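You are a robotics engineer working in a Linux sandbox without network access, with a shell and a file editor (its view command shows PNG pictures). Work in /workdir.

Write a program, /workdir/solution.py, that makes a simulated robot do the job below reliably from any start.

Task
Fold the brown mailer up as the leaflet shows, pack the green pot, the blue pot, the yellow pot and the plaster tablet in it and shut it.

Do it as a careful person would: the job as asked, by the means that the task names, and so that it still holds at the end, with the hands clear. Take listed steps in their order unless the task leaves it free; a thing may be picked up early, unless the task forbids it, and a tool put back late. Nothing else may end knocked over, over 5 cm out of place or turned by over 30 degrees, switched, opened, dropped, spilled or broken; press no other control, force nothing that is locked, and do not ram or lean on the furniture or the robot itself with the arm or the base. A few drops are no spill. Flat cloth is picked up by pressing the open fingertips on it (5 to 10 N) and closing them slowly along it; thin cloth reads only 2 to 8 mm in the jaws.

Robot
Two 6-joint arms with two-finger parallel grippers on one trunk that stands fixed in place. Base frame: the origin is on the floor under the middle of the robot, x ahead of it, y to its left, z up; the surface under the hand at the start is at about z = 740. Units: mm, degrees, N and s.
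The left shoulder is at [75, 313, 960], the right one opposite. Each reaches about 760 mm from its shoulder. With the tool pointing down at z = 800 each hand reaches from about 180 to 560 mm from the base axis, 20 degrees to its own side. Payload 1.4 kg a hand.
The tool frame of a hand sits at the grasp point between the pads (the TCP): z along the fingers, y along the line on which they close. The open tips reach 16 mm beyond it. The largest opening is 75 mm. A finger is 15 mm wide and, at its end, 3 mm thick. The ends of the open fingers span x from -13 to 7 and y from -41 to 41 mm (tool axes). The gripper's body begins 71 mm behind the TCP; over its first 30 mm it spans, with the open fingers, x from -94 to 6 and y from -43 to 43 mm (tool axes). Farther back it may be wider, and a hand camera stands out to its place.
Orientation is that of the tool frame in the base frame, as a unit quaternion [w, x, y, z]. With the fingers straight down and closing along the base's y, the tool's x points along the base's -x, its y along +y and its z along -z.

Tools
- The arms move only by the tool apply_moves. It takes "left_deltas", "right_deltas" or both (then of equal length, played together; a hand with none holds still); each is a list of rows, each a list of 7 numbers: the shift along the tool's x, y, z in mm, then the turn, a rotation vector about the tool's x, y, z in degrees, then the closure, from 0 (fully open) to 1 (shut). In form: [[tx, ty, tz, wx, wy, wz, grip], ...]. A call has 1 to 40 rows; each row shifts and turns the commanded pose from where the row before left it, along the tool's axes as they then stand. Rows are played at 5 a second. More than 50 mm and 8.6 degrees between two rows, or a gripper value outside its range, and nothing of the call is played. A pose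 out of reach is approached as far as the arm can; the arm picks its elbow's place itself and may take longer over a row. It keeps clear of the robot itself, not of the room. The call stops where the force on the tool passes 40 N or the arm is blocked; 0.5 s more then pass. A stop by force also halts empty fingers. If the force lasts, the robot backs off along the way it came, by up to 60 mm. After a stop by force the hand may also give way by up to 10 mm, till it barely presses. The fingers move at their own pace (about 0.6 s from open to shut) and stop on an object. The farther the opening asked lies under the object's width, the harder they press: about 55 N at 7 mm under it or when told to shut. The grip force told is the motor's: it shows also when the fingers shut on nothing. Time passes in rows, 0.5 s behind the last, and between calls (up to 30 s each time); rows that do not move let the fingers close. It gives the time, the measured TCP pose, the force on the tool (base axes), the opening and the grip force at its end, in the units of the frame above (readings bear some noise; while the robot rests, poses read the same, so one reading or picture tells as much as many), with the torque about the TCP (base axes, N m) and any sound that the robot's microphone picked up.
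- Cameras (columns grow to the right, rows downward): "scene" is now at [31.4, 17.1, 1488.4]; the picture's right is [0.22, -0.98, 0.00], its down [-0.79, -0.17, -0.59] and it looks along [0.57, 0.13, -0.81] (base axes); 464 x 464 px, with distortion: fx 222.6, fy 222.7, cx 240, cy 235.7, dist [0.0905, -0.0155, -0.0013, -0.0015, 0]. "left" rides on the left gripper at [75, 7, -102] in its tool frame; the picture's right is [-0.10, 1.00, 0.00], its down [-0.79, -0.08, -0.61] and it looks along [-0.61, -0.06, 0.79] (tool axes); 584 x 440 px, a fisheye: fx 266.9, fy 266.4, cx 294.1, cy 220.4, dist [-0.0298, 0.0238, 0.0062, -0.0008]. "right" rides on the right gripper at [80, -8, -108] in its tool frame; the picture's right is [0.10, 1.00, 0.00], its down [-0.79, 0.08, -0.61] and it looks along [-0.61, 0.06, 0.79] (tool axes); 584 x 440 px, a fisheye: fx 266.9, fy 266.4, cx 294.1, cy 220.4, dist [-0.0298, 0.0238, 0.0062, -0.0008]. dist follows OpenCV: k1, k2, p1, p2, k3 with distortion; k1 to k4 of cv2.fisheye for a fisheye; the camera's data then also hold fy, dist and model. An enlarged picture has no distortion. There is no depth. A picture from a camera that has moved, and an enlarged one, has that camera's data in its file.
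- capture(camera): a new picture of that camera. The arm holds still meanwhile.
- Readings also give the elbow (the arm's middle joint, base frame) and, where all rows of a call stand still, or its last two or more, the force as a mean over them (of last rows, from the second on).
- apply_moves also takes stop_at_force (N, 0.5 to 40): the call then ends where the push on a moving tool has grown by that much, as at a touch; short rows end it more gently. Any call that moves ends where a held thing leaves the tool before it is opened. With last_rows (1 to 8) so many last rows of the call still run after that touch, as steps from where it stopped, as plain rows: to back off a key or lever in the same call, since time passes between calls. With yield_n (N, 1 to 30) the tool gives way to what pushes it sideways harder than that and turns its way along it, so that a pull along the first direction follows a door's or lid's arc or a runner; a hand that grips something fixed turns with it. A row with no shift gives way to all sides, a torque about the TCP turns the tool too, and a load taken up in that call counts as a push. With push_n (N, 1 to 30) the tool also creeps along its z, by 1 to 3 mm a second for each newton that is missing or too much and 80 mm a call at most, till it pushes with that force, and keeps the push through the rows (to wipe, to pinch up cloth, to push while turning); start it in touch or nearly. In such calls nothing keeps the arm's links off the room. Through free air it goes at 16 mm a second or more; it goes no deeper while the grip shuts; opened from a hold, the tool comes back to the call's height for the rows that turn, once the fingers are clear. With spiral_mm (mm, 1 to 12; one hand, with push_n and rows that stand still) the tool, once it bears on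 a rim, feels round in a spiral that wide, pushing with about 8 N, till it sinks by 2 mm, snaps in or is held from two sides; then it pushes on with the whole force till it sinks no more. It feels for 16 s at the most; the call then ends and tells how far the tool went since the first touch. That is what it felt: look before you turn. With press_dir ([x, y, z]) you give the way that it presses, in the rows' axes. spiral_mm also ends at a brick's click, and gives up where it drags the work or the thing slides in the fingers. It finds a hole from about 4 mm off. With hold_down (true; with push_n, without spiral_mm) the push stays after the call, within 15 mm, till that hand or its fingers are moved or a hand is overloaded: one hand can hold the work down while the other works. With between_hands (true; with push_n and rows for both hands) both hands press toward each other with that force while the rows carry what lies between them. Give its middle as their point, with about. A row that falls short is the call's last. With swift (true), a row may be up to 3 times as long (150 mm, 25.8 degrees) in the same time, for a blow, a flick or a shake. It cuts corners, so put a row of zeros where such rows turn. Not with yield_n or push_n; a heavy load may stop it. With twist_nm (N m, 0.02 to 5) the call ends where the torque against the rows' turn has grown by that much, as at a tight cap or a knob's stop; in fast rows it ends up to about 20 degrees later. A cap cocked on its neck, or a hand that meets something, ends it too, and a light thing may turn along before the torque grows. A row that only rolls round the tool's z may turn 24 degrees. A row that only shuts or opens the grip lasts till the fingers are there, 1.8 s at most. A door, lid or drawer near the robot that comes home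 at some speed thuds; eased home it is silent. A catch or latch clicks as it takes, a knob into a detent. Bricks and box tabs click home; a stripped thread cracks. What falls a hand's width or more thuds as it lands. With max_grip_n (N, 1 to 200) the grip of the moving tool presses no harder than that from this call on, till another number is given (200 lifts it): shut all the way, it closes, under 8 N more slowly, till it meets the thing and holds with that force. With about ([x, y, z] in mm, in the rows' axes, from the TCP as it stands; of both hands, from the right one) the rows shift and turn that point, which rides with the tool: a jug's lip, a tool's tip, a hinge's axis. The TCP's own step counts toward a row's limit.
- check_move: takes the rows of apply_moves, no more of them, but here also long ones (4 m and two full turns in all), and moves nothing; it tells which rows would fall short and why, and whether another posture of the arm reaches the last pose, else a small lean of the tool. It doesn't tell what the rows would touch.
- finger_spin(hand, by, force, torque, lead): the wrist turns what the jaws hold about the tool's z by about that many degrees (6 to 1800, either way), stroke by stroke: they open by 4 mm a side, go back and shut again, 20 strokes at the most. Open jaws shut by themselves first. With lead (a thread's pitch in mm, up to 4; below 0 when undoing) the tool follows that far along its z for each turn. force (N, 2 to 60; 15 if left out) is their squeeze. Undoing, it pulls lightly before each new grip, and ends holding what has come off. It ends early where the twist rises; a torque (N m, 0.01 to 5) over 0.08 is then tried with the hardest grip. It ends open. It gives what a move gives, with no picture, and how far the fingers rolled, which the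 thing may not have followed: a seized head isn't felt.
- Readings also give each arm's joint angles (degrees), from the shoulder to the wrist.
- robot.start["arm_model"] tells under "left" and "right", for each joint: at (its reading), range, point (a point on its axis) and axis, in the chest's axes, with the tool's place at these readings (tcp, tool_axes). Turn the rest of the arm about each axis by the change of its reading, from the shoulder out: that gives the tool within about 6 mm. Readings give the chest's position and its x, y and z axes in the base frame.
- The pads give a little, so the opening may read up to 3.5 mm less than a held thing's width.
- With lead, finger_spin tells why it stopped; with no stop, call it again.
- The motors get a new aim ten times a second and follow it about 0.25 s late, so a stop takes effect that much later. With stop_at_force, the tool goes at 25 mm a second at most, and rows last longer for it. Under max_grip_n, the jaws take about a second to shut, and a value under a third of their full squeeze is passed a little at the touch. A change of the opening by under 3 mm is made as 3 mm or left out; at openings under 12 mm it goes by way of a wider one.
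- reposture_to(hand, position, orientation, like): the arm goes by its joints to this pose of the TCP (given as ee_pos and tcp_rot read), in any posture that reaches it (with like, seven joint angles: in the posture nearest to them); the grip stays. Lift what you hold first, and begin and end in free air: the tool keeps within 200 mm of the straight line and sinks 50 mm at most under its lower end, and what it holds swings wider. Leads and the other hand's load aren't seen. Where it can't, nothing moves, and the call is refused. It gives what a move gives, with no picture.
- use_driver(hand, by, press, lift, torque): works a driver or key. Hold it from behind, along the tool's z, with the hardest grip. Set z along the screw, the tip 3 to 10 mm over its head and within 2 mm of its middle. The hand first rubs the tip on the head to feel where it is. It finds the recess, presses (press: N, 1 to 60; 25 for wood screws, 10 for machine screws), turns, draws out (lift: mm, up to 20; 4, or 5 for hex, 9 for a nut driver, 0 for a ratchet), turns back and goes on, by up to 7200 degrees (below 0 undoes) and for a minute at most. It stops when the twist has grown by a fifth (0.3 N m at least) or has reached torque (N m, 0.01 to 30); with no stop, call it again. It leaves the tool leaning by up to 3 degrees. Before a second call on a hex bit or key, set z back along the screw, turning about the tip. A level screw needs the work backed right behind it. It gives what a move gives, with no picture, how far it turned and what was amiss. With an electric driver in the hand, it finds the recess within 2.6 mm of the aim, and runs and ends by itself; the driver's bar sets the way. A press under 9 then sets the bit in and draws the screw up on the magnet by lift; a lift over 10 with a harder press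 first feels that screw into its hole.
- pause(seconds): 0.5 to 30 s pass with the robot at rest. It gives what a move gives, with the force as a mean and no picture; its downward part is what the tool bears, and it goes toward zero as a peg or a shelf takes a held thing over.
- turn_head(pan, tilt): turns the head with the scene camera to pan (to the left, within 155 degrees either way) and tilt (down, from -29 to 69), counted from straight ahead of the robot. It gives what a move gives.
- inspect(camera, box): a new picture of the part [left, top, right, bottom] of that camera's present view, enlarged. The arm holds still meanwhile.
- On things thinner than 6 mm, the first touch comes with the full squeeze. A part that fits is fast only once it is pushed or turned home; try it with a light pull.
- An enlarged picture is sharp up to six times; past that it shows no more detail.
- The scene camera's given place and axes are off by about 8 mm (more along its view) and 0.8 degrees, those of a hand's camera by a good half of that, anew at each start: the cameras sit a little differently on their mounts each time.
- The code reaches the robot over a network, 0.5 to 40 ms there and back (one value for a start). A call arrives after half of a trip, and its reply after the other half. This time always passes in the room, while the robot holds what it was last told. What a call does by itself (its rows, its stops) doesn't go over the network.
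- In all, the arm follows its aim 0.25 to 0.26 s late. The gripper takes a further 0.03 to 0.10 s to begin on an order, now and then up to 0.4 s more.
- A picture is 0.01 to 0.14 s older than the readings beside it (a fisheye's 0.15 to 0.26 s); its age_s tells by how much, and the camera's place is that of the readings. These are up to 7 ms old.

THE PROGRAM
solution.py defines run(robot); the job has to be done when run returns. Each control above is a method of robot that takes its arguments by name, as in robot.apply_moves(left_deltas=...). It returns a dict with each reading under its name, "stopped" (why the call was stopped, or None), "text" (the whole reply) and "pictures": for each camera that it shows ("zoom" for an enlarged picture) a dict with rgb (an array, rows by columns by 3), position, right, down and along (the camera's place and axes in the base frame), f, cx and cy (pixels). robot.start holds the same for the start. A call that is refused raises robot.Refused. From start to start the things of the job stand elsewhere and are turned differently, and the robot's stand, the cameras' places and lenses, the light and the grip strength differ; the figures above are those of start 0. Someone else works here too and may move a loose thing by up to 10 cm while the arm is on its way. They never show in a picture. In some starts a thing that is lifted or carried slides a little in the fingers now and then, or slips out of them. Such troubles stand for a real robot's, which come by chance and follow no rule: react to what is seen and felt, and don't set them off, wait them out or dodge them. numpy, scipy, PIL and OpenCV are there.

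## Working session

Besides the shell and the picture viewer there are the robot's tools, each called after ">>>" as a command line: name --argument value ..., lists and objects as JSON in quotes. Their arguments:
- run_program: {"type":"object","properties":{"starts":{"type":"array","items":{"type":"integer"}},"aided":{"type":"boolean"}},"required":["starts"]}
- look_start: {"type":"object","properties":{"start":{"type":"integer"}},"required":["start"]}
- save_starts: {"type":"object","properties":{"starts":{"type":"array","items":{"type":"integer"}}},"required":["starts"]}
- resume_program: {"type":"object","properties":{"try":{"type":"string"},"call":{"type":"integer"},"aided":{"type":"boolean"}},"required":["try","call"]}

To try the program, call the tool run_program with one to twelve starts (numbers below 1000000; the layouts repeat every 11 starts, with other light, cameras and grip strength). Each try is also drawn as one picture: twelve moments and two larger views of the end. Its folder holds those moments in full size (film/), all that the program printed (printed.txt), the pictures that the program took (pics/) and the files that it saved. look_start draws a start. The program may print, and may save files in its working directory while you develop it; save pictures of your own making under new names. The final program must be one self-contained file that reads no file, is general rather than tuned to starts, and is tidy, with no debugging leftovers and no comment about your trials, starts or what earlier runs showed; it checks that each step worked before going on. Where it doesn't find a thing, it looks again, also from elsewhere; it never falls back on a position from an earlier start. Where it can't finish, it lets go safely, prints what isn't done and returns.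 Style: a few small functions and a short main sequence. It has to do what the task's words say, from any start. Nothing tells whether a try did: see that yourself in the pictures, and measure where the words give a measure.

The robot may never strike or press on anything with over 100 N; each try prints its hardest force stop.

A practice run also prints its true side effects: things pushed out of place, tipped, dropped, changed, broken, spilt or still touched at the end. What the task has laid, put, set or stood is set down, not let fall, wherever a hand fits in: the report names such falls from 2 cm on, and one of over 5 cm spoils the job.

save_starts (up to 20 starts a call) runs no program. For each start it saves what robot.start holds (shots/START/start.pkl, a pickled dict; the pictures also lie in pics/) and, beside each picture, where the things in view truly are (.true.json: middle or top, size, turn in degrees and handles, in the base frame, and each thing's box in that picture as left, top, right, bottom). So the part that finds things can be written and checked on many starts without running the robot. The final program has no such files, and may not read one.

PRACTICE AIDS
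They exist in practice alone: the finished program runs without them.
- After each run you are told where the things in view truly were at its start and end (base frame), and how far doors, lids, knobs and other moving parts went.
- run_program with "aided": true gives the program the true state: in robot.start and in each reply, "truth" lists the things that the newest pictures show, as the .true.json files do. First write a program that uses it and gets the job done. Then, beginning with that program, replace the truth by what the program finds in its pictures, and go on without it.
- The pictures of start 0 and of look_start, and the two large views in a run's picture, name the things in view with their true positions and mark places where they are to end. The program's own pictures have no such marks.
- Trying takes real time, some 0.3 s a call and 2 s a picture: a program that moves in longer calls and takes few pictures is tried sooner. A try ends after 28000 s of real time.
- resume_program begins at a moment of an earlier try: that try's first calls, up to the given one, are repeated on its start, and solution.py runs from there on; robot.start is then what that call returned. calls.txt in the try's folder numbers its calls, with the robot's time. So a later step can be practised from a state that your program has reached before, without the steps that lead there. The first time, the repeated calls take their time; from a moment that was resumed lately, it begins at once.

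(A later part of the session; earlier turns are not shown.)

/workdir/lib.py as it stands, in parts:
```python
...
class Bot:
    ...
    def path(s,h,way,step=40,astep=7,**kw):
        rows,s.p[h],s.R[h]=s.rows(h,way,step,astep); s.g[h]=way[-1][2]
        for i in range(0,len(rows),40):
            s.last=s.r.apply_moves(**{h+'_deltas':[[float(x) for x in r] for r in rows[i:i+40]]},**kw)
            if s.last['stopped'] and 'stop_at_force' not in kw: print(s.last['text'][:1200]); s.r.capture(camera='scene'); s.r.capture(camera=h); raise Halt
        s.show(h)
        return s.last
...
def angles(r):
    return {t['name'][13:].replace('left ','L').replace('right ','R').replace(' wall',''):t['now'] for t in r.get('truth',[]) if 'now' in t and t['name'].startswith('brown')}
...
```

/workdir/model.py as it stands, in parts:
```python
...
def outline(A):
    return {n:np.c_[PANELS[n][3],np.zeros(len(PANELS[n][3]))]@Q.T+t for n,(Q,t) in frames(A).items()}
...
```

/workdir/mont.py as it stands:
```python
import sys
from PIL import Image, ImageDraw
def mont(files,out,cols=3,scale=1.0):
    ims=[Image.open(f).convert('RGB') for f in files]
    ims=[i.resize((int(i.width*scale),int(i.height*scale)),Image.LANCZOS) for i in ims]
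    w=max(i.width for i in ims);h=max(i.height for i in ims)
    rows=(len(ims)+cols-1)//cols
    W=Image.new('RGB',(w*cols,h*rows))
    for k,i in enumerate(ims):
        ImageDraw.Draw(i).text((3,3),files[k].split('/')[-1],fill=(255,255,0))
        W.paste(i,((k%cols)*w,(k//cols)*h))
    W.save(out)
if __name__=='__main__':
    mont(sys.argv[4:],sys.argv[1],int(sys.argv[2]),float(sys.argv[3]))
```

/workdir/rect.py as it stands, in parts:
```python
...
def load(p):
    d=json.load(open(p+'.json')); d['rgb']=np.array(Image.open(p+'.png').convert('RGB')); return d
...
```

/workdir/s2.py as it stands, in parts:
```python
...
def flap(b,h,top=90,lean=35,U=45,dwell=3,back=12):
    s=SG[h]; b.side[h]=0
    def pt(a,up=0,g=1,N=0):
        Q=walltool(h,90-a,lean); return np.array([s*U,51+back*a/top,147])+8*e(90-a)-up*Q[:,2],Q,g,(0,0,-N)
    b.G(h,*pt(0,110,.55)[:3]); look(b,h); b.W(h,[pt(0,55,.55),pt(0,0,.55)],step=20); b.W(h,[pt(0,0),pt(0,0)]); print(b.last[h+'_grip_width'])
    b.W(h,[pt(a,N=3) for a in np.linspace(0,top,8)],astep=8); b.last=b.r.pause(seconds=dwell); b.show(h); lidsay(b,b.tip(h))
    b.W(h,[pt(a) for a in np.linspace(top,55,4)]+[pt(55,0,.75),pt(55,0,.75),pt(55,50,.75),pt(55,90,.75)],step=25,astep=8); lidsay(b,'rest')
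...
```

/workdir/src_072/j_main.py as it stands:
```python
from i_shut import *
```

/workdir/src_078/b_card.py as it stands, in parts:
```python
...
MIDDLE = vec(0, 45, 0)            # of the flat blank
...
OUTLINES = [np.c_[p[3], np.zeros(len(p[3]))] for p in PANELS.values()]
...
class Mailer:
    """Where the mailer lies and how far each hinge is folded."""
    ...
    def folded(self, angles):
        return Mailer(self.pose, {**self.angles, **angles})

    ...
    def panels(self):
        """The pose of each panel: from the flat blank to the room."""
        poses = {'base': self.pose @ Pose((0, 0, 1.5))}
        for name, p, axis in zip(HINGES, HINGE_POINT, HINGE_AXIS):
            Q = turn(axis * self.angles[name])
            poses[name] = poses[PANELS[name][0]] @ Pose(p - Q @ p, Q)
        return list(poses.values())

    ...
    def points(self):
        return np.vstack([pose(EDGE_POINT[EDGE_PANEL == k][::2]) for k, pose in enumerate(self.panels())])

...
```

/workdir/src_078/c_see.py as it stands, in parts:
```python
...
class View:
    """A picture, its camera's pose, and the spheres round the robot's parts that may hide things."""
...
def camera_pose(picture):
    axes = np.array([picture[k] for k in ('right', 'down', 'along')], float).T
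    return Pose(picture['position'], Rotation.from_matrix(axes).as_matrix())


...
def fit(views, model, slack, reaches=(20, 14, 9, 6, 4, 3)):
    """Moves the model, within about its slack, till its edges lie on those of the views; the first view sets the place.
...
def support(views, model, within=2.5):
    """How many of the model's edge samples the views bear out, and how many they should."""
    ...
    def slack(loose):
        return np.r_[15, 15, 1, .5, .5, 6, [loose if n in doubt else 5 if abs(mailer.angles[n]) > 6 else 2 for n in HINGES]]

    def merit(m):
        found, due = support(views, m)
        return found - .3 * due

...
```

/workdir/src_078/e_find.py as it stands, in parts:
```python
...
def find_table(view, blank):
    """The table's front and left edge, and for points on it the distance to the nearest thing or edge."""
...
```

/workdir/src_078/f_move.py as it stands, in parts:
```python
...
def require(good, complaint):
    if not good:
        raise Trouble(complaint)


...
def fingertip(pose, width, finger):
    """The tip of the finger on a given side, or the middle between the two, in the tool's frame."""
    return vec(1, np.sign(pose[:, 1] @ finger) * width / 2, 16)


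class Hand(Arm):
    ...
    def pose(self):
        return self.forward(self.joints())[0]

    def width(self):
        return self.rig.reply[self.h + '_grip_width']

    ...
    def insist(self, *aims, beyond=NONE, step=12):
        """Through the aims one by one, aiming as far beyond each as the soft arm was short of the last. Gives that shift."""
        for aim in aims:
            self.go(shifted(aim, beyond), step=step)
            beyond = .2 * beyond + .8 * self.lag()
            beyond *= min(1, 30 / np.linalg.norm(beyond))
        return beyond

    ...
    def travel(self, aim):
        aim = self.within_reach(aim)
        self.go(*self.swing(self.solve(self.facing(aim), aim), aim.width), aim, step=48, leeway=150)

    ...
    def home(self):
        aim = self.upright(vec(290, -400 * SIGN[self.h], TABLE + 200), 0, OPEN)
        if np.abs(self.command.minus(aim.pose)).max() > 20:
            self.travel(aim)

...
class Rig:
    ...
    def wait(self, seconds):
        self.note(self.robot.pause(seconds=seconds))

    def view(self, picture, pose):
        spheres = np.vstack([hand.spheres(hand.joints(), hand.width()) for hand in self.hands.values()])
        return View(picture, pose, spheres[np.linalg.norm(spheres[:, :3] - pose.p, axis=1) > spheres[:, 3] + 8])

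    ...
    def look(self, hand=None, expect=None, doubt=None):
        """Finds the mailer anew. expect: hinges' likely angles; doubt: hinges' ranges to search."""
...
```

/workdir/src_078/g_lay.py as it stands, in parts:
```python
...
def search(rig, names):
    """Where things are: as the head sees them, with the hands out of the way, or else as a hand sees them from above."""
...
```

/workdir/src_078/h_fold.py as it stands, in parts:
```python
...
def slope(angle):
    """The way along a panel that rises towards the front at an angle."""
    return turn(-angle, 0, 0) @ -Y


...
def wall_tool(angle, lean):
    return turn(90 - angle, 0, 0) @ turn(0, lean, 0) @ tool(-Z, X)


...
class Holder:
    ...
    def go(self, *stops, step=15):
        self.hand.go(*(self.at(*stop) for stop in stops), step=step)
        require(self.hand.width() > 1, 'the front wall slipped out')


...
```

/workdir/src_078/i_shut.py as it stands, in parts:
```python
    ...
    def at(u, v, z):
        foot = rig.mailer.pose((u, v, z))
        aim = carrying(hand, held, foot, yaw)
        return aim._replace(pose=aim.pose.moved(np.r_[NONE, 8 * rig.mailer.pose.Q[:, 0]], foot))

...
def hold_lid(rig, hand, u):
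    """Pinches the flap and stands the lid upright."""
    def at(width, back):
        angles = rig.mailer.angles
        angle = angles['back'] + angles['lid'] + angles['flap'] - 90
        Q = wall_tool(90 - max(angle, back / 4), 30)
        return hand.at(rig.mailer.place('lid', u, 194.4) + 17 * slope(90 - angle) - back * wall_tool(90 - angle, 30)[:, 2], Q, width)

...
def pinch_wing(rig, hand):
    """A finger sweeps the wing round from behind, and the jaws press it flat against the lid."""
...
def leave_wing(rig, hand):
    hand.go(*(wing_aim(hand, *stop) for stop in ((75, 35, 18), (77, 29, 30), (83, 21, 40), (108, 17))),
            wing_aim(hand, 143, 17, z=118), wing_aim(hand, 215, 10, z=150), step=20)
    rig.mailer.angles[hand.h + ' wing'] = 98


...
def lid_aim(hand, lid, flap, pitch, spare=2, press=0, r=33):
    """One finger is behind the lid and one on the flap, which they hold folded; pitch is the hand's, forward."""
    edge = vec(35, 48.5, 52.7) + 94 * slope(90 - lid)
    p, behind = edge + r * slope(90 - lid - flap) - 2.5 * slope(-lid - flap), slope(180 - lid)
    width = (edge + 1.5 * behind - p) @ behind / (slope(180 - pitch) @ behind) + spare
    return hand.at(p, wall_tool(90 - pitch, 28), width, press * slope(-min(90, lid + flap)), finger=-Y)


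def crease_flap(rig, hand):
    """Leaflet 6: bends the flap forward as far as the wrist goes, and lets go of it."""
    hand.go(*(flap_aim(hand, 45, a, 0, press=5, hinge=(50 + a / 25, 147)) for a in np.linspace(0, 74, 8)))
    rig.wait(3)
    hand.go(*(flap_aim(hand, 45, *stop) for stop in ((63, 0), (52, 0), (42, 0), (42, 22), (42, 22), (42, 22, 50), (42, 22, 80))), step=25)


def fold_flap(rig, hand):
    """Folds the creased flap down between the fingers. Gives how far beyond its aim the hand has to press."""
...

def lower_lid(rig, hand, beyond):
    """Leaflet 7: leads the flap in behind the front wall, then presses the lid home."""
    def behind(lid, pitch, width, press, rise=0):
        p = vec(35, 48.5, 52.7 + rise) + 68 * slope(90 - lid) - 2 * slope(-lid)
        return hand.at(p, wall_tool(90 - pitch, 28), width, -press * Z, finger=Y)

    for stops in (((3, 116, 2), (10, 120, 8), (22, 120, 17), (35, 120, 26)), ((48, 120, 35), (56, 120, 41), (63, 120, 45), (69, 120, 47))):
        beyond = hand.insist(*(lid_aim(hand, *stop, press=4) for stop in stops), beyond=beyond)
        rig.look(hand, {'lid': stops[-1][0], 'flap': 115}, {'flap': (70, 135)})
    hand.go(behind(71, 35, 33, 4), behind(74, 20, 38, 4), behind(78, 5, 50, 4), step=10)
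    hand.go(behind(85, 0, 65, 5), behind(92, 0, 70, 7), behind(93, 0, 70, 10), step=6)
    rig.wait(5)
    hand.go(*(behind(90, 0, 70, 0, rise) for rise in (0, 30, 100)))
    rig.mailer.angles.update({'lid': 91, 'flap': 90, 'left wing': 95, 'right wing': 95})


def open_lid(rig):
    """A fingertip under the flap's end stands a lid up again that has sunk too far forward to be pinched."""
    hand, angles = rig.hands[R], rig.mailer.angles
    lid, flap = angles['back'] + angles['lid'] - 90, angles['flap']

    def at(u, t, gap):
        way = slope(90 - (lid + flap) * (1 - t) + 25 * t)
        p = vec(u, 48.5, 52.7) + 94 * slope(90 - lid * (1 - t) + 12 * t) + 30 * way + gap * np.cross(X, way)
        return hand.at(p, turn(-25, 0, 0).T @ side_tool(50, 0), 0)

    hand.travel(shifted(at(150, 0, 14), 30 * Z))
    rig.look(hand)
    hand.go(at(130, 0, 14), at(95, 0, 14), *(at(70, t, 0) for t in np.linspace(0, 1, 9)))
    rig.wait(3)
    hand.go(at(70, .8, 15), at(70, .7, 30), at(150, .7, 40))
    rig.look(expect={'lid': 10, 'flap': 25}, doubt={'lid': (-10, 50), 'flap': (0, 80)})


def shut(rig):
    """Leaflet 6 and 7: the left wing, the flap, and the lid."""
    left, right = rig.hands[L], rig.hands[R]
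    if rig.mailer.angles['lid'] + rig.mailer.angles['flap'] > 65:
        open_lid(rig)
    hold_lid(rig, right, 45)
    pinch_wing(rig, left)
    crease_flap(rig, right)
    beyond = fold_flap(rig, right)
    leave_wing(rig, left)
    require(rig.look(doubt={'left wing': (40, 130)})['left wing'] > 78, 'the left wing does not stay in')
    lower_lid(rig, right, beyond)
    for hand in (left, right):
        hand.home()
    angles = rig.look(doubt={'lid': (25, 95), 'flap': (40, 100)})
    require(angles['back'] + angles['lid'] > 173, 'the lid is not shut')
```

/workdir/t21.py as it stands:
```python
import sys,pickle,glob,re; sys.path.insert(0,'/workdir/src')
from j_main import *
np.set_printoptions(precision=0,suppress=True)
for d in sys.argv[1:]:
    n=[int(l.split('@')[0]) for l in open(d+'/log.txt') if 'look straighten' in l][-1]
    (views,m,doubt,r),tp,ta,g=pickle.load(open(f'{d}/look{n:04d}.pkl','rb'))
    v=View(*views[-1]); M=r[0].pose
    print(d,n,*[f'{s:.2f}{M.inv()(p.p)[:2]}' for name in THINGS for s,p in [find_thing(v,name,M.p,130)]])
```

View /workdir/runs/078_start21/film.png

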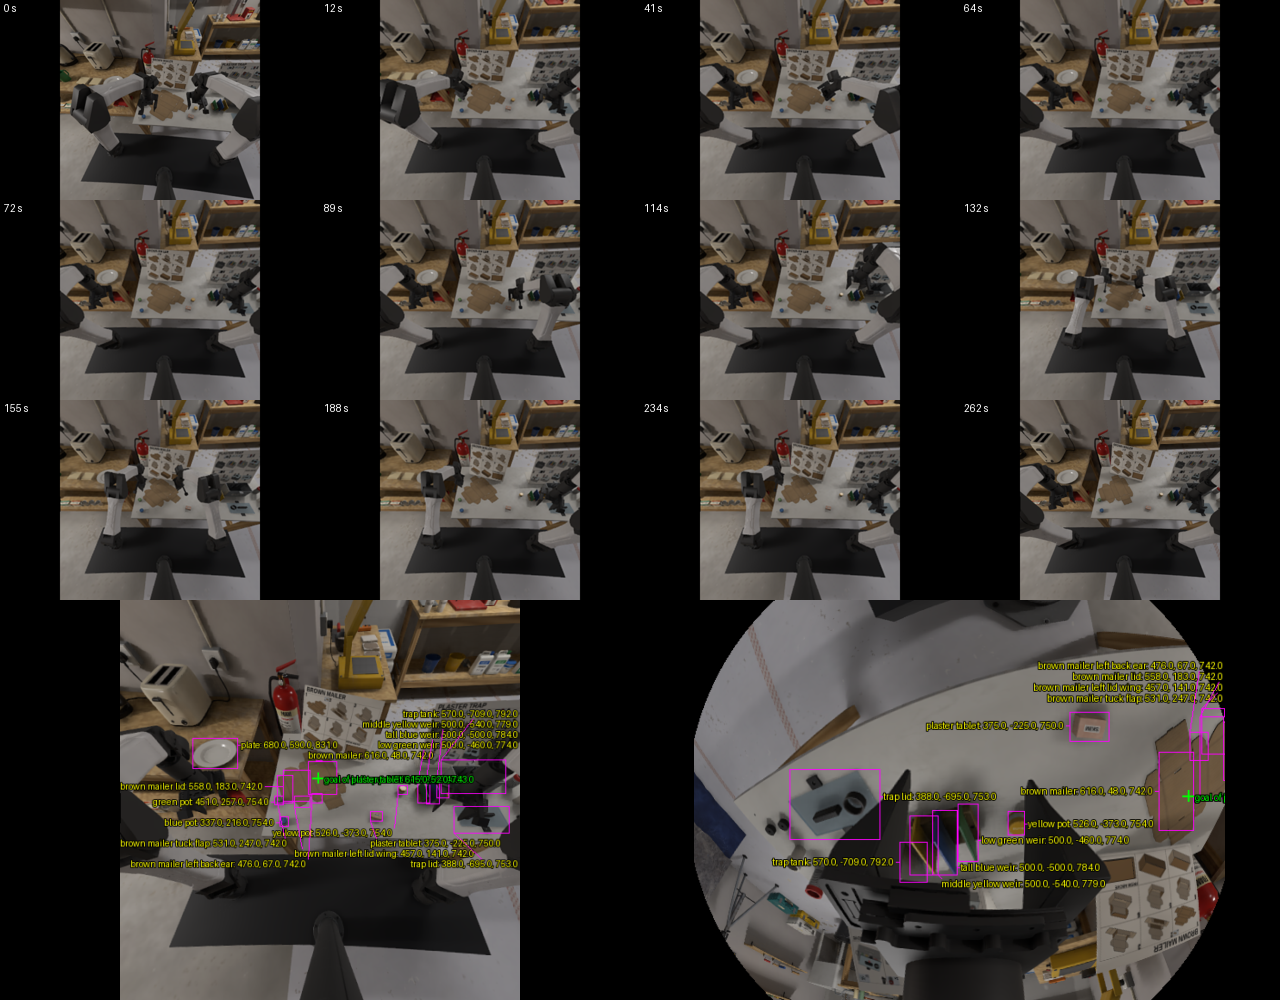

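```bash
cd /workdir; cat > t24.py <<'E'
import sys,pickle,glob; sys.path.insert(0,'src')
from j_main import *
F=dict(zip(range(11),zip((275,315,255,315,365,320,220,300,225,230,260),(420,475,410,400,470,340,365,300,420,460,300))))
for d in sorted(glob.glob(f'runs/{sys.argv[1]}_start*')):
    s=int(d.split('start')[1]); o=[]
    for k in('survey','clear'):
        try: rig=pickle.load(open(d+f'/state_{k}.pkl','rb'))[0]; o+=[(round(rig.table.front),round(rig.table.left))]
        except Exception as e: o+=[None]
    print(s,F[s%11],*o)
E
python3 t24.py 078; python3 t24.py 076; sed -n '/^def find_table/,$p' src/e_find.py; grep -n 'def support' -A22 src/c_see.py; sed -n '/^def settle/,/^$/p' src/c_see.py
```

```text
11 (275, 420) (265, 408) (265, 408)
12 (315, 475) (318, 458) (320, 455)
13 (255, 410) (270, 398) (270, 398)
14 (315, 400) (315, 410) (315, 410)
15 (365, 470) (370, 452) (370, 452)
16 (320, 340) (328, 332) (328, 332)
17 (220, 365) (222, 358) (222, 358)
18 (300, 300) (310, 315) (310, 315)
19 (225, 420) (188, 422) (188, 422)
20 (230, 460) (212, 472) (212, 472)
21 (260, 300) (472, 310) (472, 310)
0 (275, 420) (265, 408) (265, 408)
1 (315, 475) (318, 455) (318, 458)
10 (260, 300) (268, 312) (268, 312)
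2 (255, 410) (270, 398) (270, 398)
3 (315, 400) (310, 405) (310, 405)
4 (365, 470) (368, 452) (368, 452)
5 (320, 340) (322, 335) (322, 335)
6 (220, 365) (222, 358) (222, 358)
7 (300, 300) (310, 315) (310, 315)
8 (225, 420) (218, 422) (218, 422)
def find_table(view, blank):
    """The table's front and left edge, and for points on it the distance to the nearest thing or edge."""
    points = grid(vec(450, 0, TABLE), 550, 2.5)
    xs, ys, (x, y, _) = points[0, :, 0], points[:, 0, 1], blank.pose(MIDDLE)
    light, a, b = (chart(view, m, points, np.nan) for m in (view.light, *np.moveaxis(view.tint, -1, 0).copy()))
    plain = np.hypot(a, b) < .11
    top = np.where(plain, light, np.nan)

    def edge(top, light, places):
        """Going outwards, the first line along which the light falls."""
        fall = np.nan_to_num(np.sort(np.nan_to_num(top[:, :-4] - light[:, 4:], nan=-9), 0))
        count = (fall > -9).sum(0)
        fall = fall[np.minimum(len(fall) - (count * .6).astype(int), len(fall) - 1), np.arange(len(count))] * (count > 25)
        first = np.argmax(np.r_[fall > .07, True])
        return places[min(first + 2 + np.argmax(np.r_[fall[first:first + 4], 0]), len(places) - 1)]

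    across, nearer = np.abs(ys) < 250, np.flatnonzero((xs < x) & (xs > 170))[::-1]
    front = edge(top[across][:, nearer], light[across][:, nearer], xs[nearer])
    along = (xs > front + 15) & (xs < front + 350)
    left = edge(top[ys > y][:, along].T, light[ys > y][:, along].T, ys[ys > y])
    free = cv2.blur(np.float32(plain & (light > -.8)), (3, 3)) > .5
    free &= (xs > front) & (xs < front + 350) & (ys < left)[:, None]
    return Table(front, left, points, cv2.distanceTransform(np.uint8(free), cv2.DIST_L2, 5) * 2.5)
125:def support(views, model, within=2.5):
126-    """How many of the model's edge samples the views bear out, and how many they should."""
127-    found = due = 0
128-    for view in views:
129-        offset, sure, kind, _, _ = measure(view, model, within * 1.5)
130-        found += (sure * np.exp(-(offset / within) ** 2)).sum()
131-        due += np.where(kind == FOLD, .35, 1).sum()
132-    return found, due
133-
134-
135-def settle(views, mailer, doubt):
136-    """The mailer fitted to the views, with doubtful hinges searched over their ranges; and the share of its edges found."""
137-    def slack(loose):
138-        return np.r_[15, 15, 1, .5, .5, 6, [loose if n in doubt else 5 if abs(mailer.angles[n]) > 6 else 2 for n in HINGES]]
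139-
140-    def merit(m):
141-        found, due = support(views, m)
142-        return found - .3 * due
143-
144-    mailer = fit(views, mailer, slack(20), (24, 18, 12, 8, 6, 4, 3))[0]
145-    for name in doubt:
146-        names = [name] + [n for n in doubt if PANELS[n][0] == name][:1]
147-        choices = product(*([mailer.angles[n], *range(doubt[n][0], doubt[n][1] + 1, 5 * len(names))] for n in names))
def settle(views, mailer, doubt):
    """The mailer fitted to the views, with doubtful hinges searched over their ranges; and the share of its edges found."""
    def slack(loose):
        return np.r_[15, 15, 1, .5, .5, 6, [loose if n in doubt else 5 if abs(mailer.angles[n]) > 6 else 2 for n in HINGES]]
```

```bash
cd /workdir; ls runs/078_start13/pics | grep png | tail -9; ls runs/078_start13/film; python3 mont.py m.png 3 0.8 $(ls runs/078_start13/pics/*.png | tail -9 | head -8); grep -n 'json\|png' t21.py | head
```

```text
396_right.png
397_zoom.png
400_zoom.png
405_right.png
406_zoom.png
411_right.png
412_zoom.png
421_zoom.png
422_scene.png
00_0s.png
01_36s.png
02_65s.png
03_86s.png
04_117s.png
05_155s.png
06_230s.png
07_295s.png
08_411s.png
09_566s.png
10_631s.png
11_681s.png
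```

View /workdir/m.png

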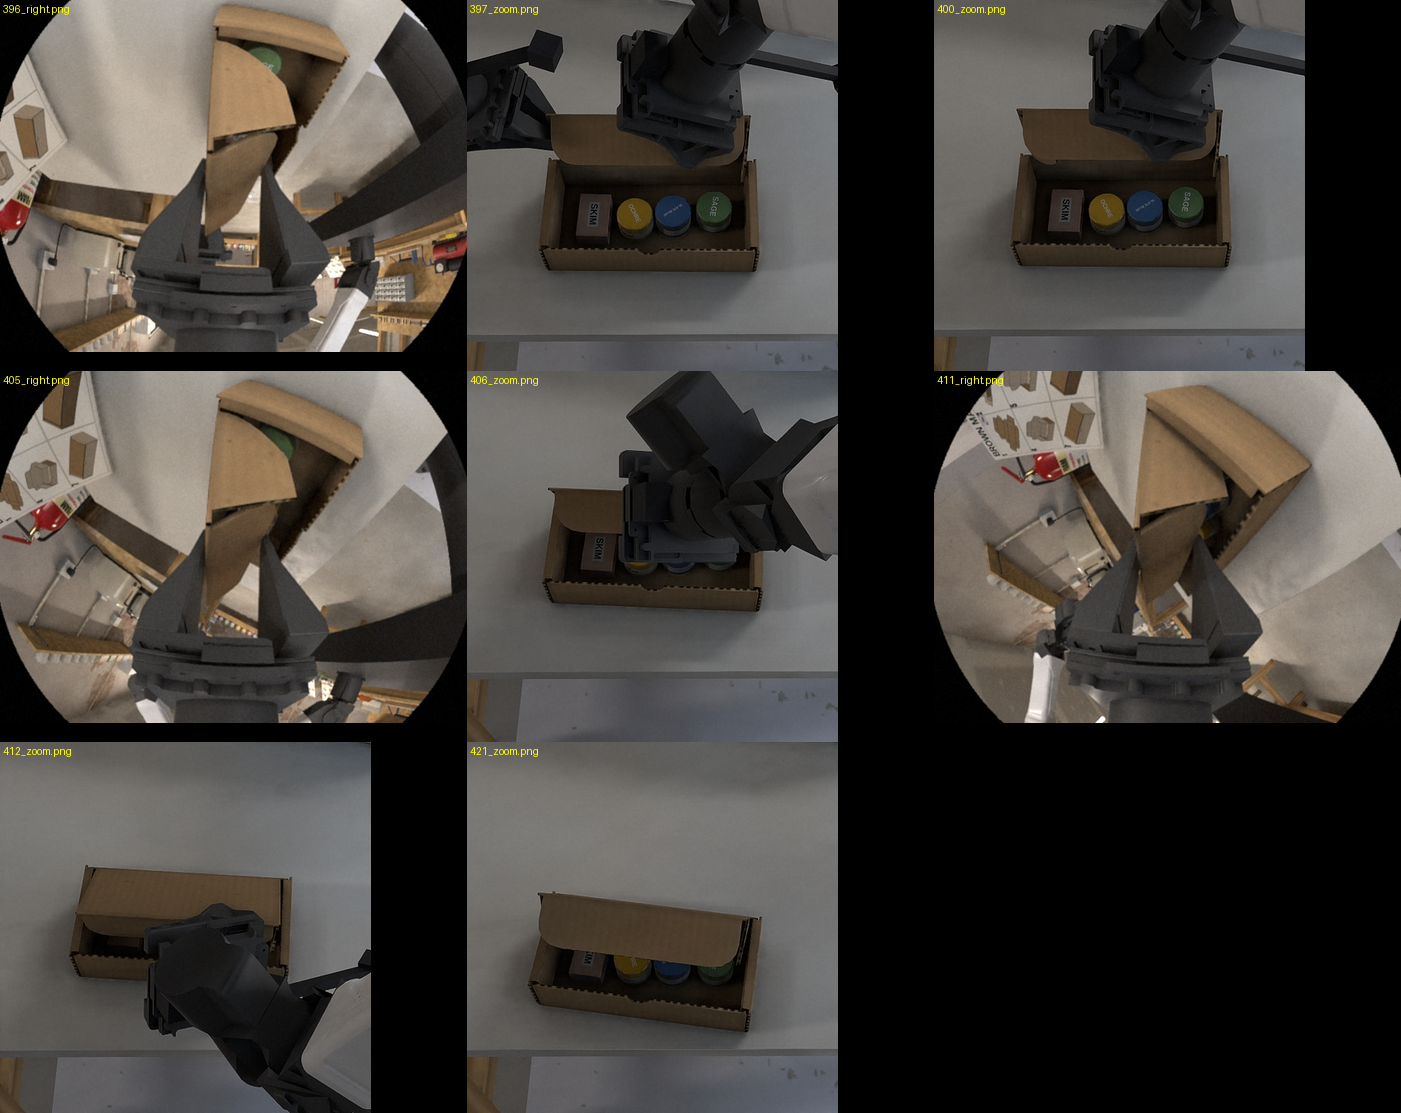

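```bash
cd /workdir; cat > t25.py <<'E'
import sys,glob,re,numpy as np
for d in sorted(sum((glob.glob(f'runs/{r}_start*') for r in sys.argv[1:]),[])):
    o=[];lid=flap=0
    for l in open(d+'/log.txt'):
        m=re.search(r'\. (fold_flap|lower_lid) (\d+) r \[(.*?)\] off \[(.*?)\] w([\d.]+) F (\d+)(.*)',l)
        if not m: continue
        w,f=(np.array(m[i].split(),int) for i in(3,4)); t=w+f
        a=re.search(r'lid(-?\d+)',m[7]); b=re.search(r'flap(\d+)',m[7])
        lid=int(a[1]) if a else lid; flap=int(b[1]) if b else flap
        o.append((m[1][0],f'{t[1]},{t[2]}({-f[1]},{-f[2]}){lid}/{flap}'))
    F=[s for k,s in o if k=='f']; Lo=[s for k,s in o if k=='l']
    if Lo: print(d[5:].replace('_start',':'),*F[4:8],'|',*[Lo[i] for i in(0,3,5,7,8,9)])
E
python3 t25.py 076 078
```

```text
076:0 9,156(-3,-5)8/76 9,146(-4,-7)8/98 8,139(-3,-7)8/116 6,134(0,-3)6/120 | 3,129(10,0)9/120 -9,113(10,2)27/117 -31,77(9,10)54/112 -37,58(11,16)68/106 -34,56(8,13)68/106 -13,68(-5,1)78/99
076:1 14,157(-11,-6)8/79 13,150(-14,-11)8/95 15,144(-18,-15)8/111 4,133(-11,-9)8/118 | 1,129(1,-7)8/118 -12,99(-1,-5)38/118 -38,67(8,11)64/109 -34,56(7,11)70/105 -13,66(-5,3)81/97 -12,52(-8,-1)91/88
076:10 11,156(-8,-7)6/77 12,147(-11,-10)6/99 0,127(-1,2)6/122 0,127(-1,2)6/122 | 7,130(9,11)6/122 -5,121(4,3)16/122 -32,79(4,6)52/122 -39,58(7,12)68/117 -37,54(7,10)70/117 -8,71(-10,-2)76/100
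076:2 11,155(-6,-3)8/77 10,152(-7,-11)8/87 -2,124(4,4)8/125 1,127(10,12)6/125 | 12,131(10,12)9/120 -2,122(0,2)20/118 -37,75(4,9)59/111 -39,59(9,15)69/111 -35,58(7,10)69/111 -7,74(-11,-5)72/101
076:4 11,158(-11,-9)6/71 10,150(-14,-15)6/90 10,142(-15,-18)8/111 1,132(-8,-12)8/116 | 3,127(2,-8)8/122 -20,101(-3,3)24/136 -39,68(-3,4)58/128 -41,51(5,9)70/122 -9,70(-9,-1)75/100 -9,70(-9,-1)75/100
076:7 10,152(2,2)7/84 11,149(2,-3)7/91 13,142(1,-5)7/107 12,140(1,-5)7/116 | 6,125(8,3)7/128 -17,106(-1,-1)24/131 -42,62(3,6)66/118 -37,55(7,8)71/118 -12,69(-6,0)77/100 -12,69(-6,0)77/100
076:8 9,154(-5,-5)7/77 10,149(-7,-10)7/92 7,136(-5,-7)7/120 0,126(3,4)5/122 | 6,128(9,7)9/122 -20,103(4,2)32/122 -33,68(3,11)58/120 -39,52(6,13)70/113 -12,68(-6,1)76/100 -13,53(-7,-2)91/88
078:11 9,155(-9,-8)7/81 8,147(-11,-12)7/98 10,140(-15,-15)7/114 -2,129(-6,-7)7/119 | 0,127(6,-3)11/119 -14,110(14,5)31/119 -27,81(10,9)52/117 -34,60(5,12)68/113 -35,57(4,8)68/110 -9,69(-9,0)75/100
078:12 10,154(-3,-22)5/86 13,149(-7,-27)5/97 14,139(-10,-27)5/117 14,139(-13,-27)5/117 | 6,132(-5,-25)9/117 -20,97(-8,-23)40/117 -32,68(-13,-16)62/112 -32,58(-16,-19)68/108 -8,85(-10,-16)68/102 -9,59(-11,-8)88/91
078:13 11,154(-11,-5)7/84 11,150(-14,-12)7/94 -2,123(-3,4)7/121 1,125(2,14)4/124 | 6,126(7,18)4/124 -16,103(4,12)26/126 -28,79(-7,2)44/126 -31,63(-16,-14)55/126 21,102(-39,-33)27/99 18,79(-38,-28)43/89
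078:14 10,156(-6,-6)8/77 9,146(-7,-8)8/105 9,146(-7,-8)8/105 -2,125(4,6)8/126 | 11,130(11,15)5/126 -19,105(4,5)30/126 -36,69(4,10)62/118 -36,57(4,5)69/115 -13,68(-5,1)78/99 -13,54(-7,-3)91/88
078:15 9,156(-9,-7)6/78 10,146(-12,-10)6/99 4,138(-8,-10)6/114 -1,126(-1,1)6/121 | 1,128(10,4)9/121 -17,100(9,4)38/118 -31,71(4,8)59/116 -36,56(6,7)68/108 -8,70(-10,-1)77/99 -11,54(-9,-3)91/88
078:16 9,154(-5,-3)6/79 10,144(-7,-3)6/100 12,139(-10,-5)6/113 5,135(-6,-2)6/115 | 4,128(3,3)8/116 -17,105(-3,-5)27/120 -39,65(6,8)60/116 -38,52(9,11)70/112 -14,68(-4,1)79/99 -16,52(-4,-1)91/88
078:17 8,157(-6,-7)8/72 9,147(-8,-10)8/97 -2,124(2,4)6/125 0,129(7,9)6/121 | 9,132(10,8)6/121 -18,100(4,3)36/121 -32,70(2,11)60/116 -37,57(2,6)69/109 -8,69(-10,0)76/100 -10,53(-10,-2)91/88
078:18 11,154(2,0)7/77 12,146(1,-2)7/97 13,140(0,-3)7/113 9,137(3,-1)7/118 | 5,131(11,0)10/118 -20,97(13,6)39/118 -30,72(5,8)59/118 -33,59(4,5)69/104 -13,69(-5,0)79/98 -14,52(-6,-1)91/88
078:19 10,156(-6,-5)6/75 9,146(-7,-7)6/97 6,135(-5,-4)6/116 3,131(0,2)6/118 | 4,130(8,4)6/118 -13,103(5,0)32/118 -34,68(6,10)62/109 -35,57(6,7)67/104 -12,68(-6,1)79/98 -13,53(-7,-2)91/88
078:20 8,155(0,-5)7/75 8,144(0,-4)7/100 10,139(-1,-5)7/113 10,139(-1,-6)7/116 | 3,129(9,-2)7/118 -9,110(13,4)30/118 -24,82(3,7)50/118 -39,59(4,10)69/105 -36,57(3,6)69/105 -6,71(-12,-2)75/100
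```

```bash
cd /workdir; sed -n '60,152p' src/c_see.py; ls t1*.py; grep -l 'look\*\|look0\|look{' t*.py; sed -n 1,25p t19.py
```

```text
def edge_offsets(view, P, out, kind, reach):
    """How many mm outside each place the picture has its edge, how sure that is, and the way in which it is measured."""
    uv = view.project(P)
    slope = np.stack([view.project(P + d) - uv for d in np.eye(3)], -1)
    along = unit(np.einsum('nij,nj->ni', slope, np.cross(out, P - view.pose.p)))
    normal = along[:, ::-1] * (1, -1)
    way = np.einsum('ni,nij->nj', normal, slope)
    scale = np.linalg.norm(way, axis=1) * np.sign((way * out).sum(1))
    pixel = np.maximum(1 / np.abs(scale), reach / 14)
    n = int(np.clip(reach / np.median(pixel), 2, 14))
    steps = np.arange(-n - 3, n + 4)
    line = uv[:, None] + (normal * (scale * pixel)[:, None])[:, None] * steps[:, None]
    brown, light = (sum(sample(m, line + along[:, None] * d) for d in (-1.2, 1.2)) / 2 for m in (view.brown, view.light))
    kind = kind[:, None]
    value = np.where(kind == RIM, brown, np.where(kind == FOLD, light * 4, -2 * np.exp(light)))

    def sides(b):
        return (b[:, :-6] + b[:, 1:-5] + b[:, 2:-4]) / 3, (b[:, 4:-2] + b[:, 5:-1] + b[:, 6:]) / 3

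    fall, (inside, outside) = np.subtract(*sides(value)), sides(brown)
    fall = np.where(kind == FOLD, np.minimum(np.abs(fall), 1 + np.abs(fall) / 10) * (inside > .6) * (outside > .6), fall)
    fall = np.nan_to_num(fall * np.where(kind == RIM, outside < .6, (kind == FOLD) | (sides(light)[0] < -.7)))
    best, rows = np.argmax(fall - .3 * np.abs(steps[3:-3]) / n, 1), np.arange(len(P))
    window = value[rows[:, None], best[:, None] + np.arange(7)]
    high, low = window[:, :2].mean(1)[:, None], window[:, 5:].mean(1)[:, None]
    part = np.clip((window[:, 1:6] - low) / np.where(high == low, 1, high - low), 0, 1).sum(1)
    sure = np.clip(fall[rows, best] / .3 - 1, 0, 1) * np.where(kind[:, 0] == FOLD, .5, 1)
    seen = np.isfinite(brown[:, n + 3]) | (kind[:, 0] == DARK)
    return np.nan_to_num(best - n + part - 2.5) * pixel, sure, way / scale[:, None], seen


def measure(view, model, reach, shift=0):
    """The model's edges in a view: their offsets, weights, kinds, and their rates with the model's values and a shift."""
    P, out, kind, motion = model.edges(view.pose.p - shift)
    keep = ~view.hidden(P + shift, .02) | (kind == DARK)
    if keep.sum() < 3:
        return np.zeros(0), np.zeros(0), np.zeros(0), np.zeros((0, motion.shape[1])), np.zeros((0, 3))
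    offset, sure, way, seen = edge_offsets(view, P[keep] + shift, out[keep], kind[keep], reach)
    return tuple(a[seen] for a in (offset, sure, kind[keep], np.einsum('ni,nji->nj', way, motion[keep]), way))


def fit(views, model, slack, reaches=(20, 14, 9, 6, 4, 3)):
    """Moves the model, within about its slack, till its edges lie on those of the views; the first view sets the place.

    Gives the model and the information matrix of its values."""
    n = len(slack)
    stiff = vec(*slack, *[2.5] * (3 * len(views) - 3)) ** -2
    d = np.zeros(len(stiff))
    for reach in reaches:
        now, shifts, parts = model.moved(d[:n]), np.r_[0, 0, 0, d[n:]].reshape(-1, 3), []
        for i, view in enumerate(views):
            offset, sure, _, rate, way = measure(view, now, reach, shifts[i])
            parts.append((offset, sure, np.c_[rate, np.kron(np.eye(len(views))[i, 1:], way)]))
        offset, sure, J = map(np.concatenate, zip(*parts))
        step = 0 * d
        for i in range(1, 5):
            w = sure / (1 + ((offset - J @ step) / max(1.5, reach / 2 / i)) ** 2) ** 2 / 3
            info = J.T @ (J * w[:, None]) + np.diag(stiff)
            step = np.linalg.solve(info, J.T @ (w * offset) - stiff * d)
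        d += step
    return model.moved(d[:n]), np.linalg.inv(np.linalg.inv(info)[:n, :n])


def support(views, model, within=2.5):
    """How many of the model's edge samples the views bear out, and how many they should."""
    found = due = 0
    for view in views:
        offset, sure, kind, _, _ = measure(view, model, within * 1.5)
        found += (sure * np.exp(-(offset / within) ** 2)).sum()
        due += np.where(kind == FOLD, .35, 1).sum()
    return found, due


def settle(views, mailer, doubt):
    """The mailer fitted to the views, with doubtful hinges searched over their ranges; and the share of its edges found."""
    def slack(loose):
        return np.r_[15, 15, 1, .5, .5, 6, [loose if n in doubt else 5 if abs(mailer.angles[n]) > 6 else 2 for n in HINGES]]

    def merit(m):
        found, due = support(views, m)
        return found - .3 * due

    mailer = fit(views, mailer, slack(20), (24, 18, 12, 8, 6, 4, 3))[0]
    for name in doubt:
        names = [name] + [n for n in doubt if PANELS[n][0] == name][:1]
        choices = product(*([mailer.angles[n], *range(doubt[n][0], doubt[n][1] + 1, 5 * len(names))] for n in names))
        mailer = max((mailer.folded(dict(zip(names, angles))) for angles in choices), key=merit)
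    if doubt:
        mailer = fit(views, mailer, slack(5), (6, 4, 3))[0]
    found, due = support(views, mailer)
    return mailer, found / max(due, 30)
t1.py
t10.py
t11.py
t12.py
t13.py
t14.py
t15.py
t16.py
t17.py
t18.py
t19.py
t21.py
from dry2 import *
f=Fake(0); rig=Rig(f)
TRAY={'front':88,'back':88,'lid':3,**{f'{h} {n}':a for h in(L,R) for n,a in(('outer',90),('top',82),('inner',98),('front ear',90),('back ear',90))}}
zs=np.arange(14,-50,-3.); T=np.interp(-zs,[-14,-8,0,10,20,30,40,50],[2.4,3.6,5.1,6.7,10.2,14.7,19,23]); B=np.interp(-zs,[-15,-8,0,10,20,30,40,48],[-4.6,-11.5,-18.4,-24.8,-31,-45,-70,-92])
def fp(w): return np.array([(x,s*(w/2+t*k),z) for z,t,b in zip(zs,T,B) for x,k in((6,1),(b,.6)) for s in(-1,1)])
def ev(M,card,h,u,v,off,lean,grip,w):
    hand=rig.hands[h]; th=on_table(430,300*-SIGN[h],0); a=grasp_aim(Grasp(hand,lean,0),'green pot',th,grip); held=a.pose.inv()@th
    a=carrying(hand,held,M((u,v,2)),-90-(90+off)*SIGN[h]); q,m=hand.inverse(a.pose,hand.facing(a)); _,P,A=hand.forward(q)
    ax=A[4]*np.sign(A[4]@(P[4]-P[5])); d=card-P[4]; t=d@ax; r=np.linalg.norm(d-t[:,None]*ax,axis=1)
    g=np.hypot(np.maximum(0,np.maximum(-t-5,t-46)),np.maximum(0,r-29)); g=np.where(g>0,g,r-29)
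    Fp=M.inv()(a.pose(fp(w))); low=Fp[Fp[:,2]<53]; Bd=M.inv()(a.pose(dry.BODY)); Bd=Bd[Bd[:,2]<192]
    return np.round([g.min(),93-np.abs(low[:,0]).max(),47.7+low[:,1].min(),46-max(Fp[:,1].max(),Bd[:,1].max()),-m])
for x,y in((400,25),(435,-45)):
 M=on_table(x,y,-90); card=Mailer(M,TRAY).points()
 for h,u,grip,w in((L,66,13,42),(L,27,13,42),(R,-13,13,42),(R,-62,9,38),(R,-62,9,54),(R,-21,9,54)):
    best=sorted(((min(e[:4].min(),99)+e[4]+.01*e[:4].sum(),lean,off,v,e.tolist()) for lean in(16,24,32) for off in(-10,0,10,20) for v in(-8,-4,0,4) for e in[ev(M,card,h,u,v,off,lean,grip,w)]),reverse=True)
    print(x,y,h,u,w,[b[1:] for b in best[:2]],'| 24,0,-4',ev(M,card,h,u,-4,0,24,grip,w)[:4])
```

```bash
cd /workdir; cat > t26.py <<'E'
import sys,pickle,glob,re; sys.path.insert(0,'src')
from j_main import *
np.set_printoptions(precision=1,suppress=True,linewidth=200)
def load(f):
    (vs,m,doubt,r),tp,ta,g=pickle.load(open(f,'rb')); return [View(*v) for v in vs],m,doubt,r,tp,ta,g
def looks(runs,pat):
    for d in sorted(sum((glob.glob(f'runs/{r}_start*') for r in runs),[])):
        for l in open(d+'/log.txt'):
            if re.search(pat,l): yield d,int(l.split('@')[0]),l
if __name__=='__main__':
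  for d,n,l in looks(['075','076','078'],'look shut'):
    f=f'{d}/look{n:04d}.pkl'
    vs,m,doubt,r,tp,ta,g=load(f)
    if 'lid' not in doubt: continue
    m=Mailer(g.inv()@tp,m.angles); m.pose.p[2]=TABLE
    o=[]
    for lid,flap in((91,88),(75,90),(58,75),(42,65),(28,72),(12,45)):
        k=fit(vs,m.folded({'lid':lid,'flap':flap}),np.r_[5,5,1,.5,.5,2,[10 if n in doubt else 3 for n in HINGES]],(12,9,6,4,3))[0]; a,b=support(vs,k)
        o.append(f"{k.angles['lid']:.0f}/{k.angles['flap']:.0f}:{a-.3*b:.0f}({a/b:.2f})")
    print(d[5:],ta.get('lid'),ta.get('flap'),*o)
E
python3 t26.py 2>&1 | cut -c1-170
```

```text
075_start0 None None 88/85:228(0.90) 65/90:219(0.87) 49/74:223(0.88) 34/64:222(0.95) 30/72:176(0.88) 14/45:120(0.62)
075_start5 None None 90/88:227(0.96) 70/83:227(0.91) 50/75:222(0.91) 37/65:225(0.95) 29/72:175(0.90) 15/45:124(0.63)
075_start8 None None 89/85:212(0.88) 66/90:186(0.81) 49/75:185(0.81) 35/63:208(0.94) 29/72:154(0.85) 14/45:99(0.58)
075_start9 None None 91/88:256(1.02) 90/90:256(1.03) 49/75:237(0.93) 48/65:231(0.92) 29/72:179(0.89) 13/45:122(0.63)
076_start0 None None 93/88:236(1.02) 89/90:245(1.01) 67/67:187(0.91) 48/64:224(0.92) 29/74:207(0.96) 15/44:135(0.65)
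076_start1 None None 93/88:233(1.01) 89/90:239(1.01) 50/72:230(0.92) 49/64:229(0.92) 29/68:212(0.94) 14/46:135(0.66)
076_start10 None None 93/88:241(1.01) 92/90:244(1.01) 54/91:232(0.94) 49/64:217(0.92) 29/74:179(0.92) 13/44:136(0.67)
076_start2 None None 92/88:218(1.01) 89/90:242(1.00) 49/72:224(0.91) 49/64:220(0.90) 29/69:167(0.87) 14/45:126(0.64)
076_start4 None None 90/88:266(1.03) 89/85:268(1.01) 56/96:254(0.93) 48/64:237(0.91) 27/73:182(0.89) 12/45:138(0.67)
076_start7 None None 90/88:242(1.01) 90/90:252(1.01) 50/77:237(0.94) 47/64:227(0.93) 28/69:177(0.92) 12/47:135(0.67)
076_start8 None None 91/88:251(1.02) 91/90:251(1.02) 71/79:199(0.92) 48/65:229(0.94) 28/71:174(0.92) 9/45:121(0.62)
078_start11 None None 91/88:237(1.00) 90/90:239(1.00) 50/74:224(0.91) 47/64:209(0.89) 29/71:170(0.91) 13/46:124(0.65)
078_start12 None None 91/88:233(1.02) 89/90:256(1.04) 58/100:226(0.94) 47/65:217(0.91) 29/72:168(0.90) 13/46:126(0.64)
078_start13 None 75.6 96/88:189(0.90) 89/90:197(0.90) 55/73:170(0.78) 47/66:178(0.80) 26/78:173(0.93) 9/46:117(0.63)
078_start14 None None 92/88:218(1.00) 89/86:250(1.00) 54/95:232(0.91) 48/64:220(0.89) 28/73:162(0.86) 13/44:121(0.64)
078_start15 None None 91/88:254(1.01) 90/90:251(0.98) 52/80:230(0.89) 51/67:238(0.91) 32/73:182(0.89) 15/47:136(0.66)
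078_start16 None None 89/88:256(1.03) 89/90:256(1.03) 65/71:198(0.93) 48/64:248(0.95) 27/74:179(0.92) 11/45:135(0.66)
078_start17 None None 90/88:246(1.02) 89/90:239(1.02) 49/75:231(0.92) 48/67:227(0.89) 29/70:174(0.90) 13/46:140(0.67)
078_start18 None None 93/88:233(1.00) 89/90:225(0.96) 57/99:229(0.93) 49/64:236(0.94) 29/72:199(0.93) 14/46:124(0.64)
078_start19 None None 90/88:266(1.05) 89/90:254(1.04) 50/76:245(0.93) 49/66:243(0.93) 29/70:192(0.92) 14/47:147(0.69)
078_start20 None None 91/88:250(1.02) 90/90:251(1.02) 49/71:235(0.92) 47/64:221(0.91) 28/71:174(0.91) 13/47:134(0.66)
```

```bash
cd /workdir; python3 - <<'E'
def sub(f,a,b):
    s=open('src/'+f).read(); assert s.count(a)==1,(f,a,s.count(a)); open('src/'+f,'w').write(s.replace(a,b))
sub('e_find.py','''    xs, ys, (x, y, _) = points[0, :, 0], points[:, 0, 1], blank.pose(MIDDLE)
''','''    panels = blank.pose([outline.mean(0) for outline in OUTLINES])
    xs, ys, x, y = points[0, :, 0], points[:, 0, 1], panels[:, 0].min() + 40, panels[:, 1].max() - 40
''')
sub('c_see.py','''    def merit(m):
        found, due = support(views, m)
        return found - .3 * due
''','''    def merit(m, within=2.5):
        found, due = support(views, m, within)
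        return found - .3 * due
''')
s=open('src/i_shut.py').read()
i=s.index('def lower_lid('); j=s.index('def open_lid(')
s=s[:i]+'''def lower_lid(rig, hand, beyond):
    """Leaflet 7: leads the flap in behind the front wall, then presses the lid home. The box may creep meanwhile."""
    def behind(lid, pitch, width, press, r=68, rise=0):
        p = vec(35, 48.5, 52.7 + rise) + r * slope(90 - lid) - 2 * slope(-lid)
        return hand.at(p, wall_tool(90 - pitch, 28), width, -press * Z, finger=Y)

    for stops in (((3, 116, 2), (10, 120, 8), (22, 120, 17), (35, 120, 26)), ((48, 120, 35), (56, 120, 41), (63, 120, 45), (69, 120, 47))):
        beyond = hand.insist(*(lid_aim(hand, *stop, press=4) for stop in stops), beyond=beyond)
        rig.look(hand, {'lid': stops[-1][0], 'flap': 115}, {'flap': (70, 135)})
    _, v, z = rig.mailer.pose.inv()(hand.pose()(fingertip(hand.pose().Q, hand.width(), rig.mailer.pose.Q[:, 1]))) - (0, 48.5, 52.7)
    r = np.clip(np.hypot(v, z), 55, 72)
    if np.degrees(np.arctan2(-v, z)) < 64:
        hand.insist(*[behind(69, 47, hand.aim.width, 4, r)] * 3, beyond=beyond)
    hand.go(behind(71, 35, 33, 4, (r + 68) / 2), behind(74, 20, 38, 4), behind(78, 5, 50, 4), step=10)
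    hand.go(behind(85, 0, 65, 5), behind(92, 0, 70, 7), behind(93, 0, 70, 10), step=6)
    rig.wait(5)
    hand.go(*(behind(90, 0, 70, 0, rise=rise) for rise in (0, 30, 100)))
    rig.mailer.angles.update({'lid': 91, 'flap': 90, 'left wing': 95, 'right wing': 95})


def lid_is_shut(rig):
    """Measures the lid and its flap from the side, where they stand out best."""
    hand = rig.hands[R]
    hand.travel(hand.at((190, 0, 130), wall_tool(90, 30), OPEN))
    angles = rig.look(hand, doubt={'lid': (0, 90), 'flap': (0, 100)})
    return angles['back'] + angles['lid'] > 173


'''+s[j:]
i=s.index('def shut(')
s=s[:i]+'''def shut(rig):
    """Leaflet 6 and 7: the left wing, the flap, and the lid."""
    left, right = rig.hands[L], rig.hands[R]
    if not (rig.tries and lid_is_shut(rig)):
        if rig.mailer.angles['lid'] + rig.mailer.angles['flap'] > 65:
            open_lid(rig)
        hold_lid(rig, right, 45)
        pinch_wing(rig, left)
        crease_flap(rig, right)
        beyond = fold_flap(rig, right)
        leave_wing(rig, left)
        require(rig.look(doubt={'left wing': (40, 130)})['left wing'] > 78, 'the left wing does not stay in')
        lower_lid(rig, right, beyond)
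        left.home()
        require(lid_is_shut(rig), 'the lid is not shut')
    right.home()
'''
open('src/i_shut.py','w').write(s)
sub('c_see.py','''        mailer = max((mailer.folded(dict(zip(names, angles))) for angles in choices), key=merit)
    if doubt:
        mailer = fit(views, mailer, slack(5), (6, 4, 3))[0]
''','''        best = max((mailer.folded(dict(zip(names, angles))) for angles in choices), key=partial(merit, within=2.5 * len(names)))
        mailer = max(mailer, fit(views, best, slack(10), (9, 6, 4, 3))[0], key=merit) if len(names) > 1 else best
    if doubt:
        mailer = fit(views, mailer, slack(5), (6, 4, 3))[0]
''')
E
grep -n 'OUTLINES\|MIDDLE =' src/[a-e]*.py; cat > t27.py <<'E'
import sys,pickle,glob,json; sys.path.insert(0,'src')
from j_main import *
from PIL import Image
F=dict(zip(range(11),zip((275,315,255,315,365,320,220,300,225,230,260),(420,475,410,400,470,340,365,300,420,460,300))))
def pic(f):
    j=json.load(open(f[:-3]+'json')); j['rgb']=np.array(Image.open(f).convert('RGB')); return j
for d in sorted(sum((glob.glob(f'runs/{r}_start*') for r in sys.argv[1:]),[])):
    s=int(d.split('start')[1]); rig=pickle.load(open(d+'/state_survey.pkl','rb'))[0]
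    fs=sorted(glob.glob(d+'/pics/*_scene.png')); o=[]
    for f in fs[1:4]:
        p={**rig.lens,**{k:v for k,v in pic(f).items() if k=='rgb'}}
        t=find_table(rig.view(p,camera_pose(p)@rig.head),rig.mailer); o.append((round(t.front-F[s%11][0]),round(t.left-F[s%11][1])))
    print(s,*o,end=' | ')
E
python3 t27.py 076 078; echo; for s in 11 12 13 14 15 16 17 18 19 20; do python3 lg.py 078 $s clear walls 'look lay_square' | awk '{printf "%s %s %s| ", $6,$7,$8}'; grep -c 'look get_under' runs/078_start$s/log.txt; done
```

```text
src/b_card.py:35:MIDDLE = vec(0, 45, 0)            # of the flat blank
src/b_card.py:39:OUTLINES = [np.c_[p[3], np.zeros(len(p[3]))] for p in PANELS.values()]
src/b_card.py:48:        P = OUTLINES[k]
src/b_card.py:115:        return [self.pose.inv()(pose(P)) for pose, P in zip(self.panels(), OUTLINES)]
src/e_find.py:72:    panels = blank.pose([outline.mean(0) for outline in OUTLINES])
0 (-10, -12) (-10, -12) (-10, -12) | 1 (2, -18) (2, -20) (2, -20) | 10 (8, 12) (8, 12) (8, 12) | 2 (15, -12) (15, -12) (15, -12) | 3 (-5, 5) (-5, 5) (-5, 5) | 4 (2, -18) (2, -18) (2, -18) | 5 (2, -2) (2, -5) (2, -5) | 6 (0, -8) (0, -8) (2, -8) | 7 (10, 15) (10, 15) (10, 15) | 8 (-8, 2) (-8, 2) (-8, 2) | 11 (-10, -10) (-10, -10) (-10, -12) | 12 (2, -20) (2, -20) (2, -18) | 13 (15, -12) (15, -12) (15, -12) | 14 (0, 10) (0, 10) (0, 10) | 15 (5, -18) (5, -18) (5, -18) | 16 (8, -5) (8, -5) (8, -8) | 17 (2, -8) (2, -8) (2, -8) | 18 (12, 15) (10, 15) (10, 15) | 19 (-38, 2) (-38, 2) (-38, 2) | 20 (-18, 12) (-18, 12) (-18, 12) | 21 (5, 10) (5, 10) (8, 10) | 
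  | [411 61 -94]| [404 52 -101]| 3
  | [437 116 -81]| [438 56 -104]| 3
  | [436 54 -71]| [396 40 -102]| 4
  | [543 142 94]| [483 128 111]| [455 38 138]| [488 91 175]| [502 106 -146]| [480 84 -132]| [437 50 -108]| 4
  | [489 76 -117]| [480 64 -110]| 4
  | [446 -48 -93]| [444 12 -105]| 4
  | [402 -27 -117]| [417 -14 -117]| [402 2 -109]| 4
  | [471 65 136]| [466 64 168]| [507 85 -146]| [461 64 -126]| [430 26 -109]| 3
  | [358 106 -125]| [390 42 -110]| 3
  | [364 141 -71]| [400 49 -101]| 4
```

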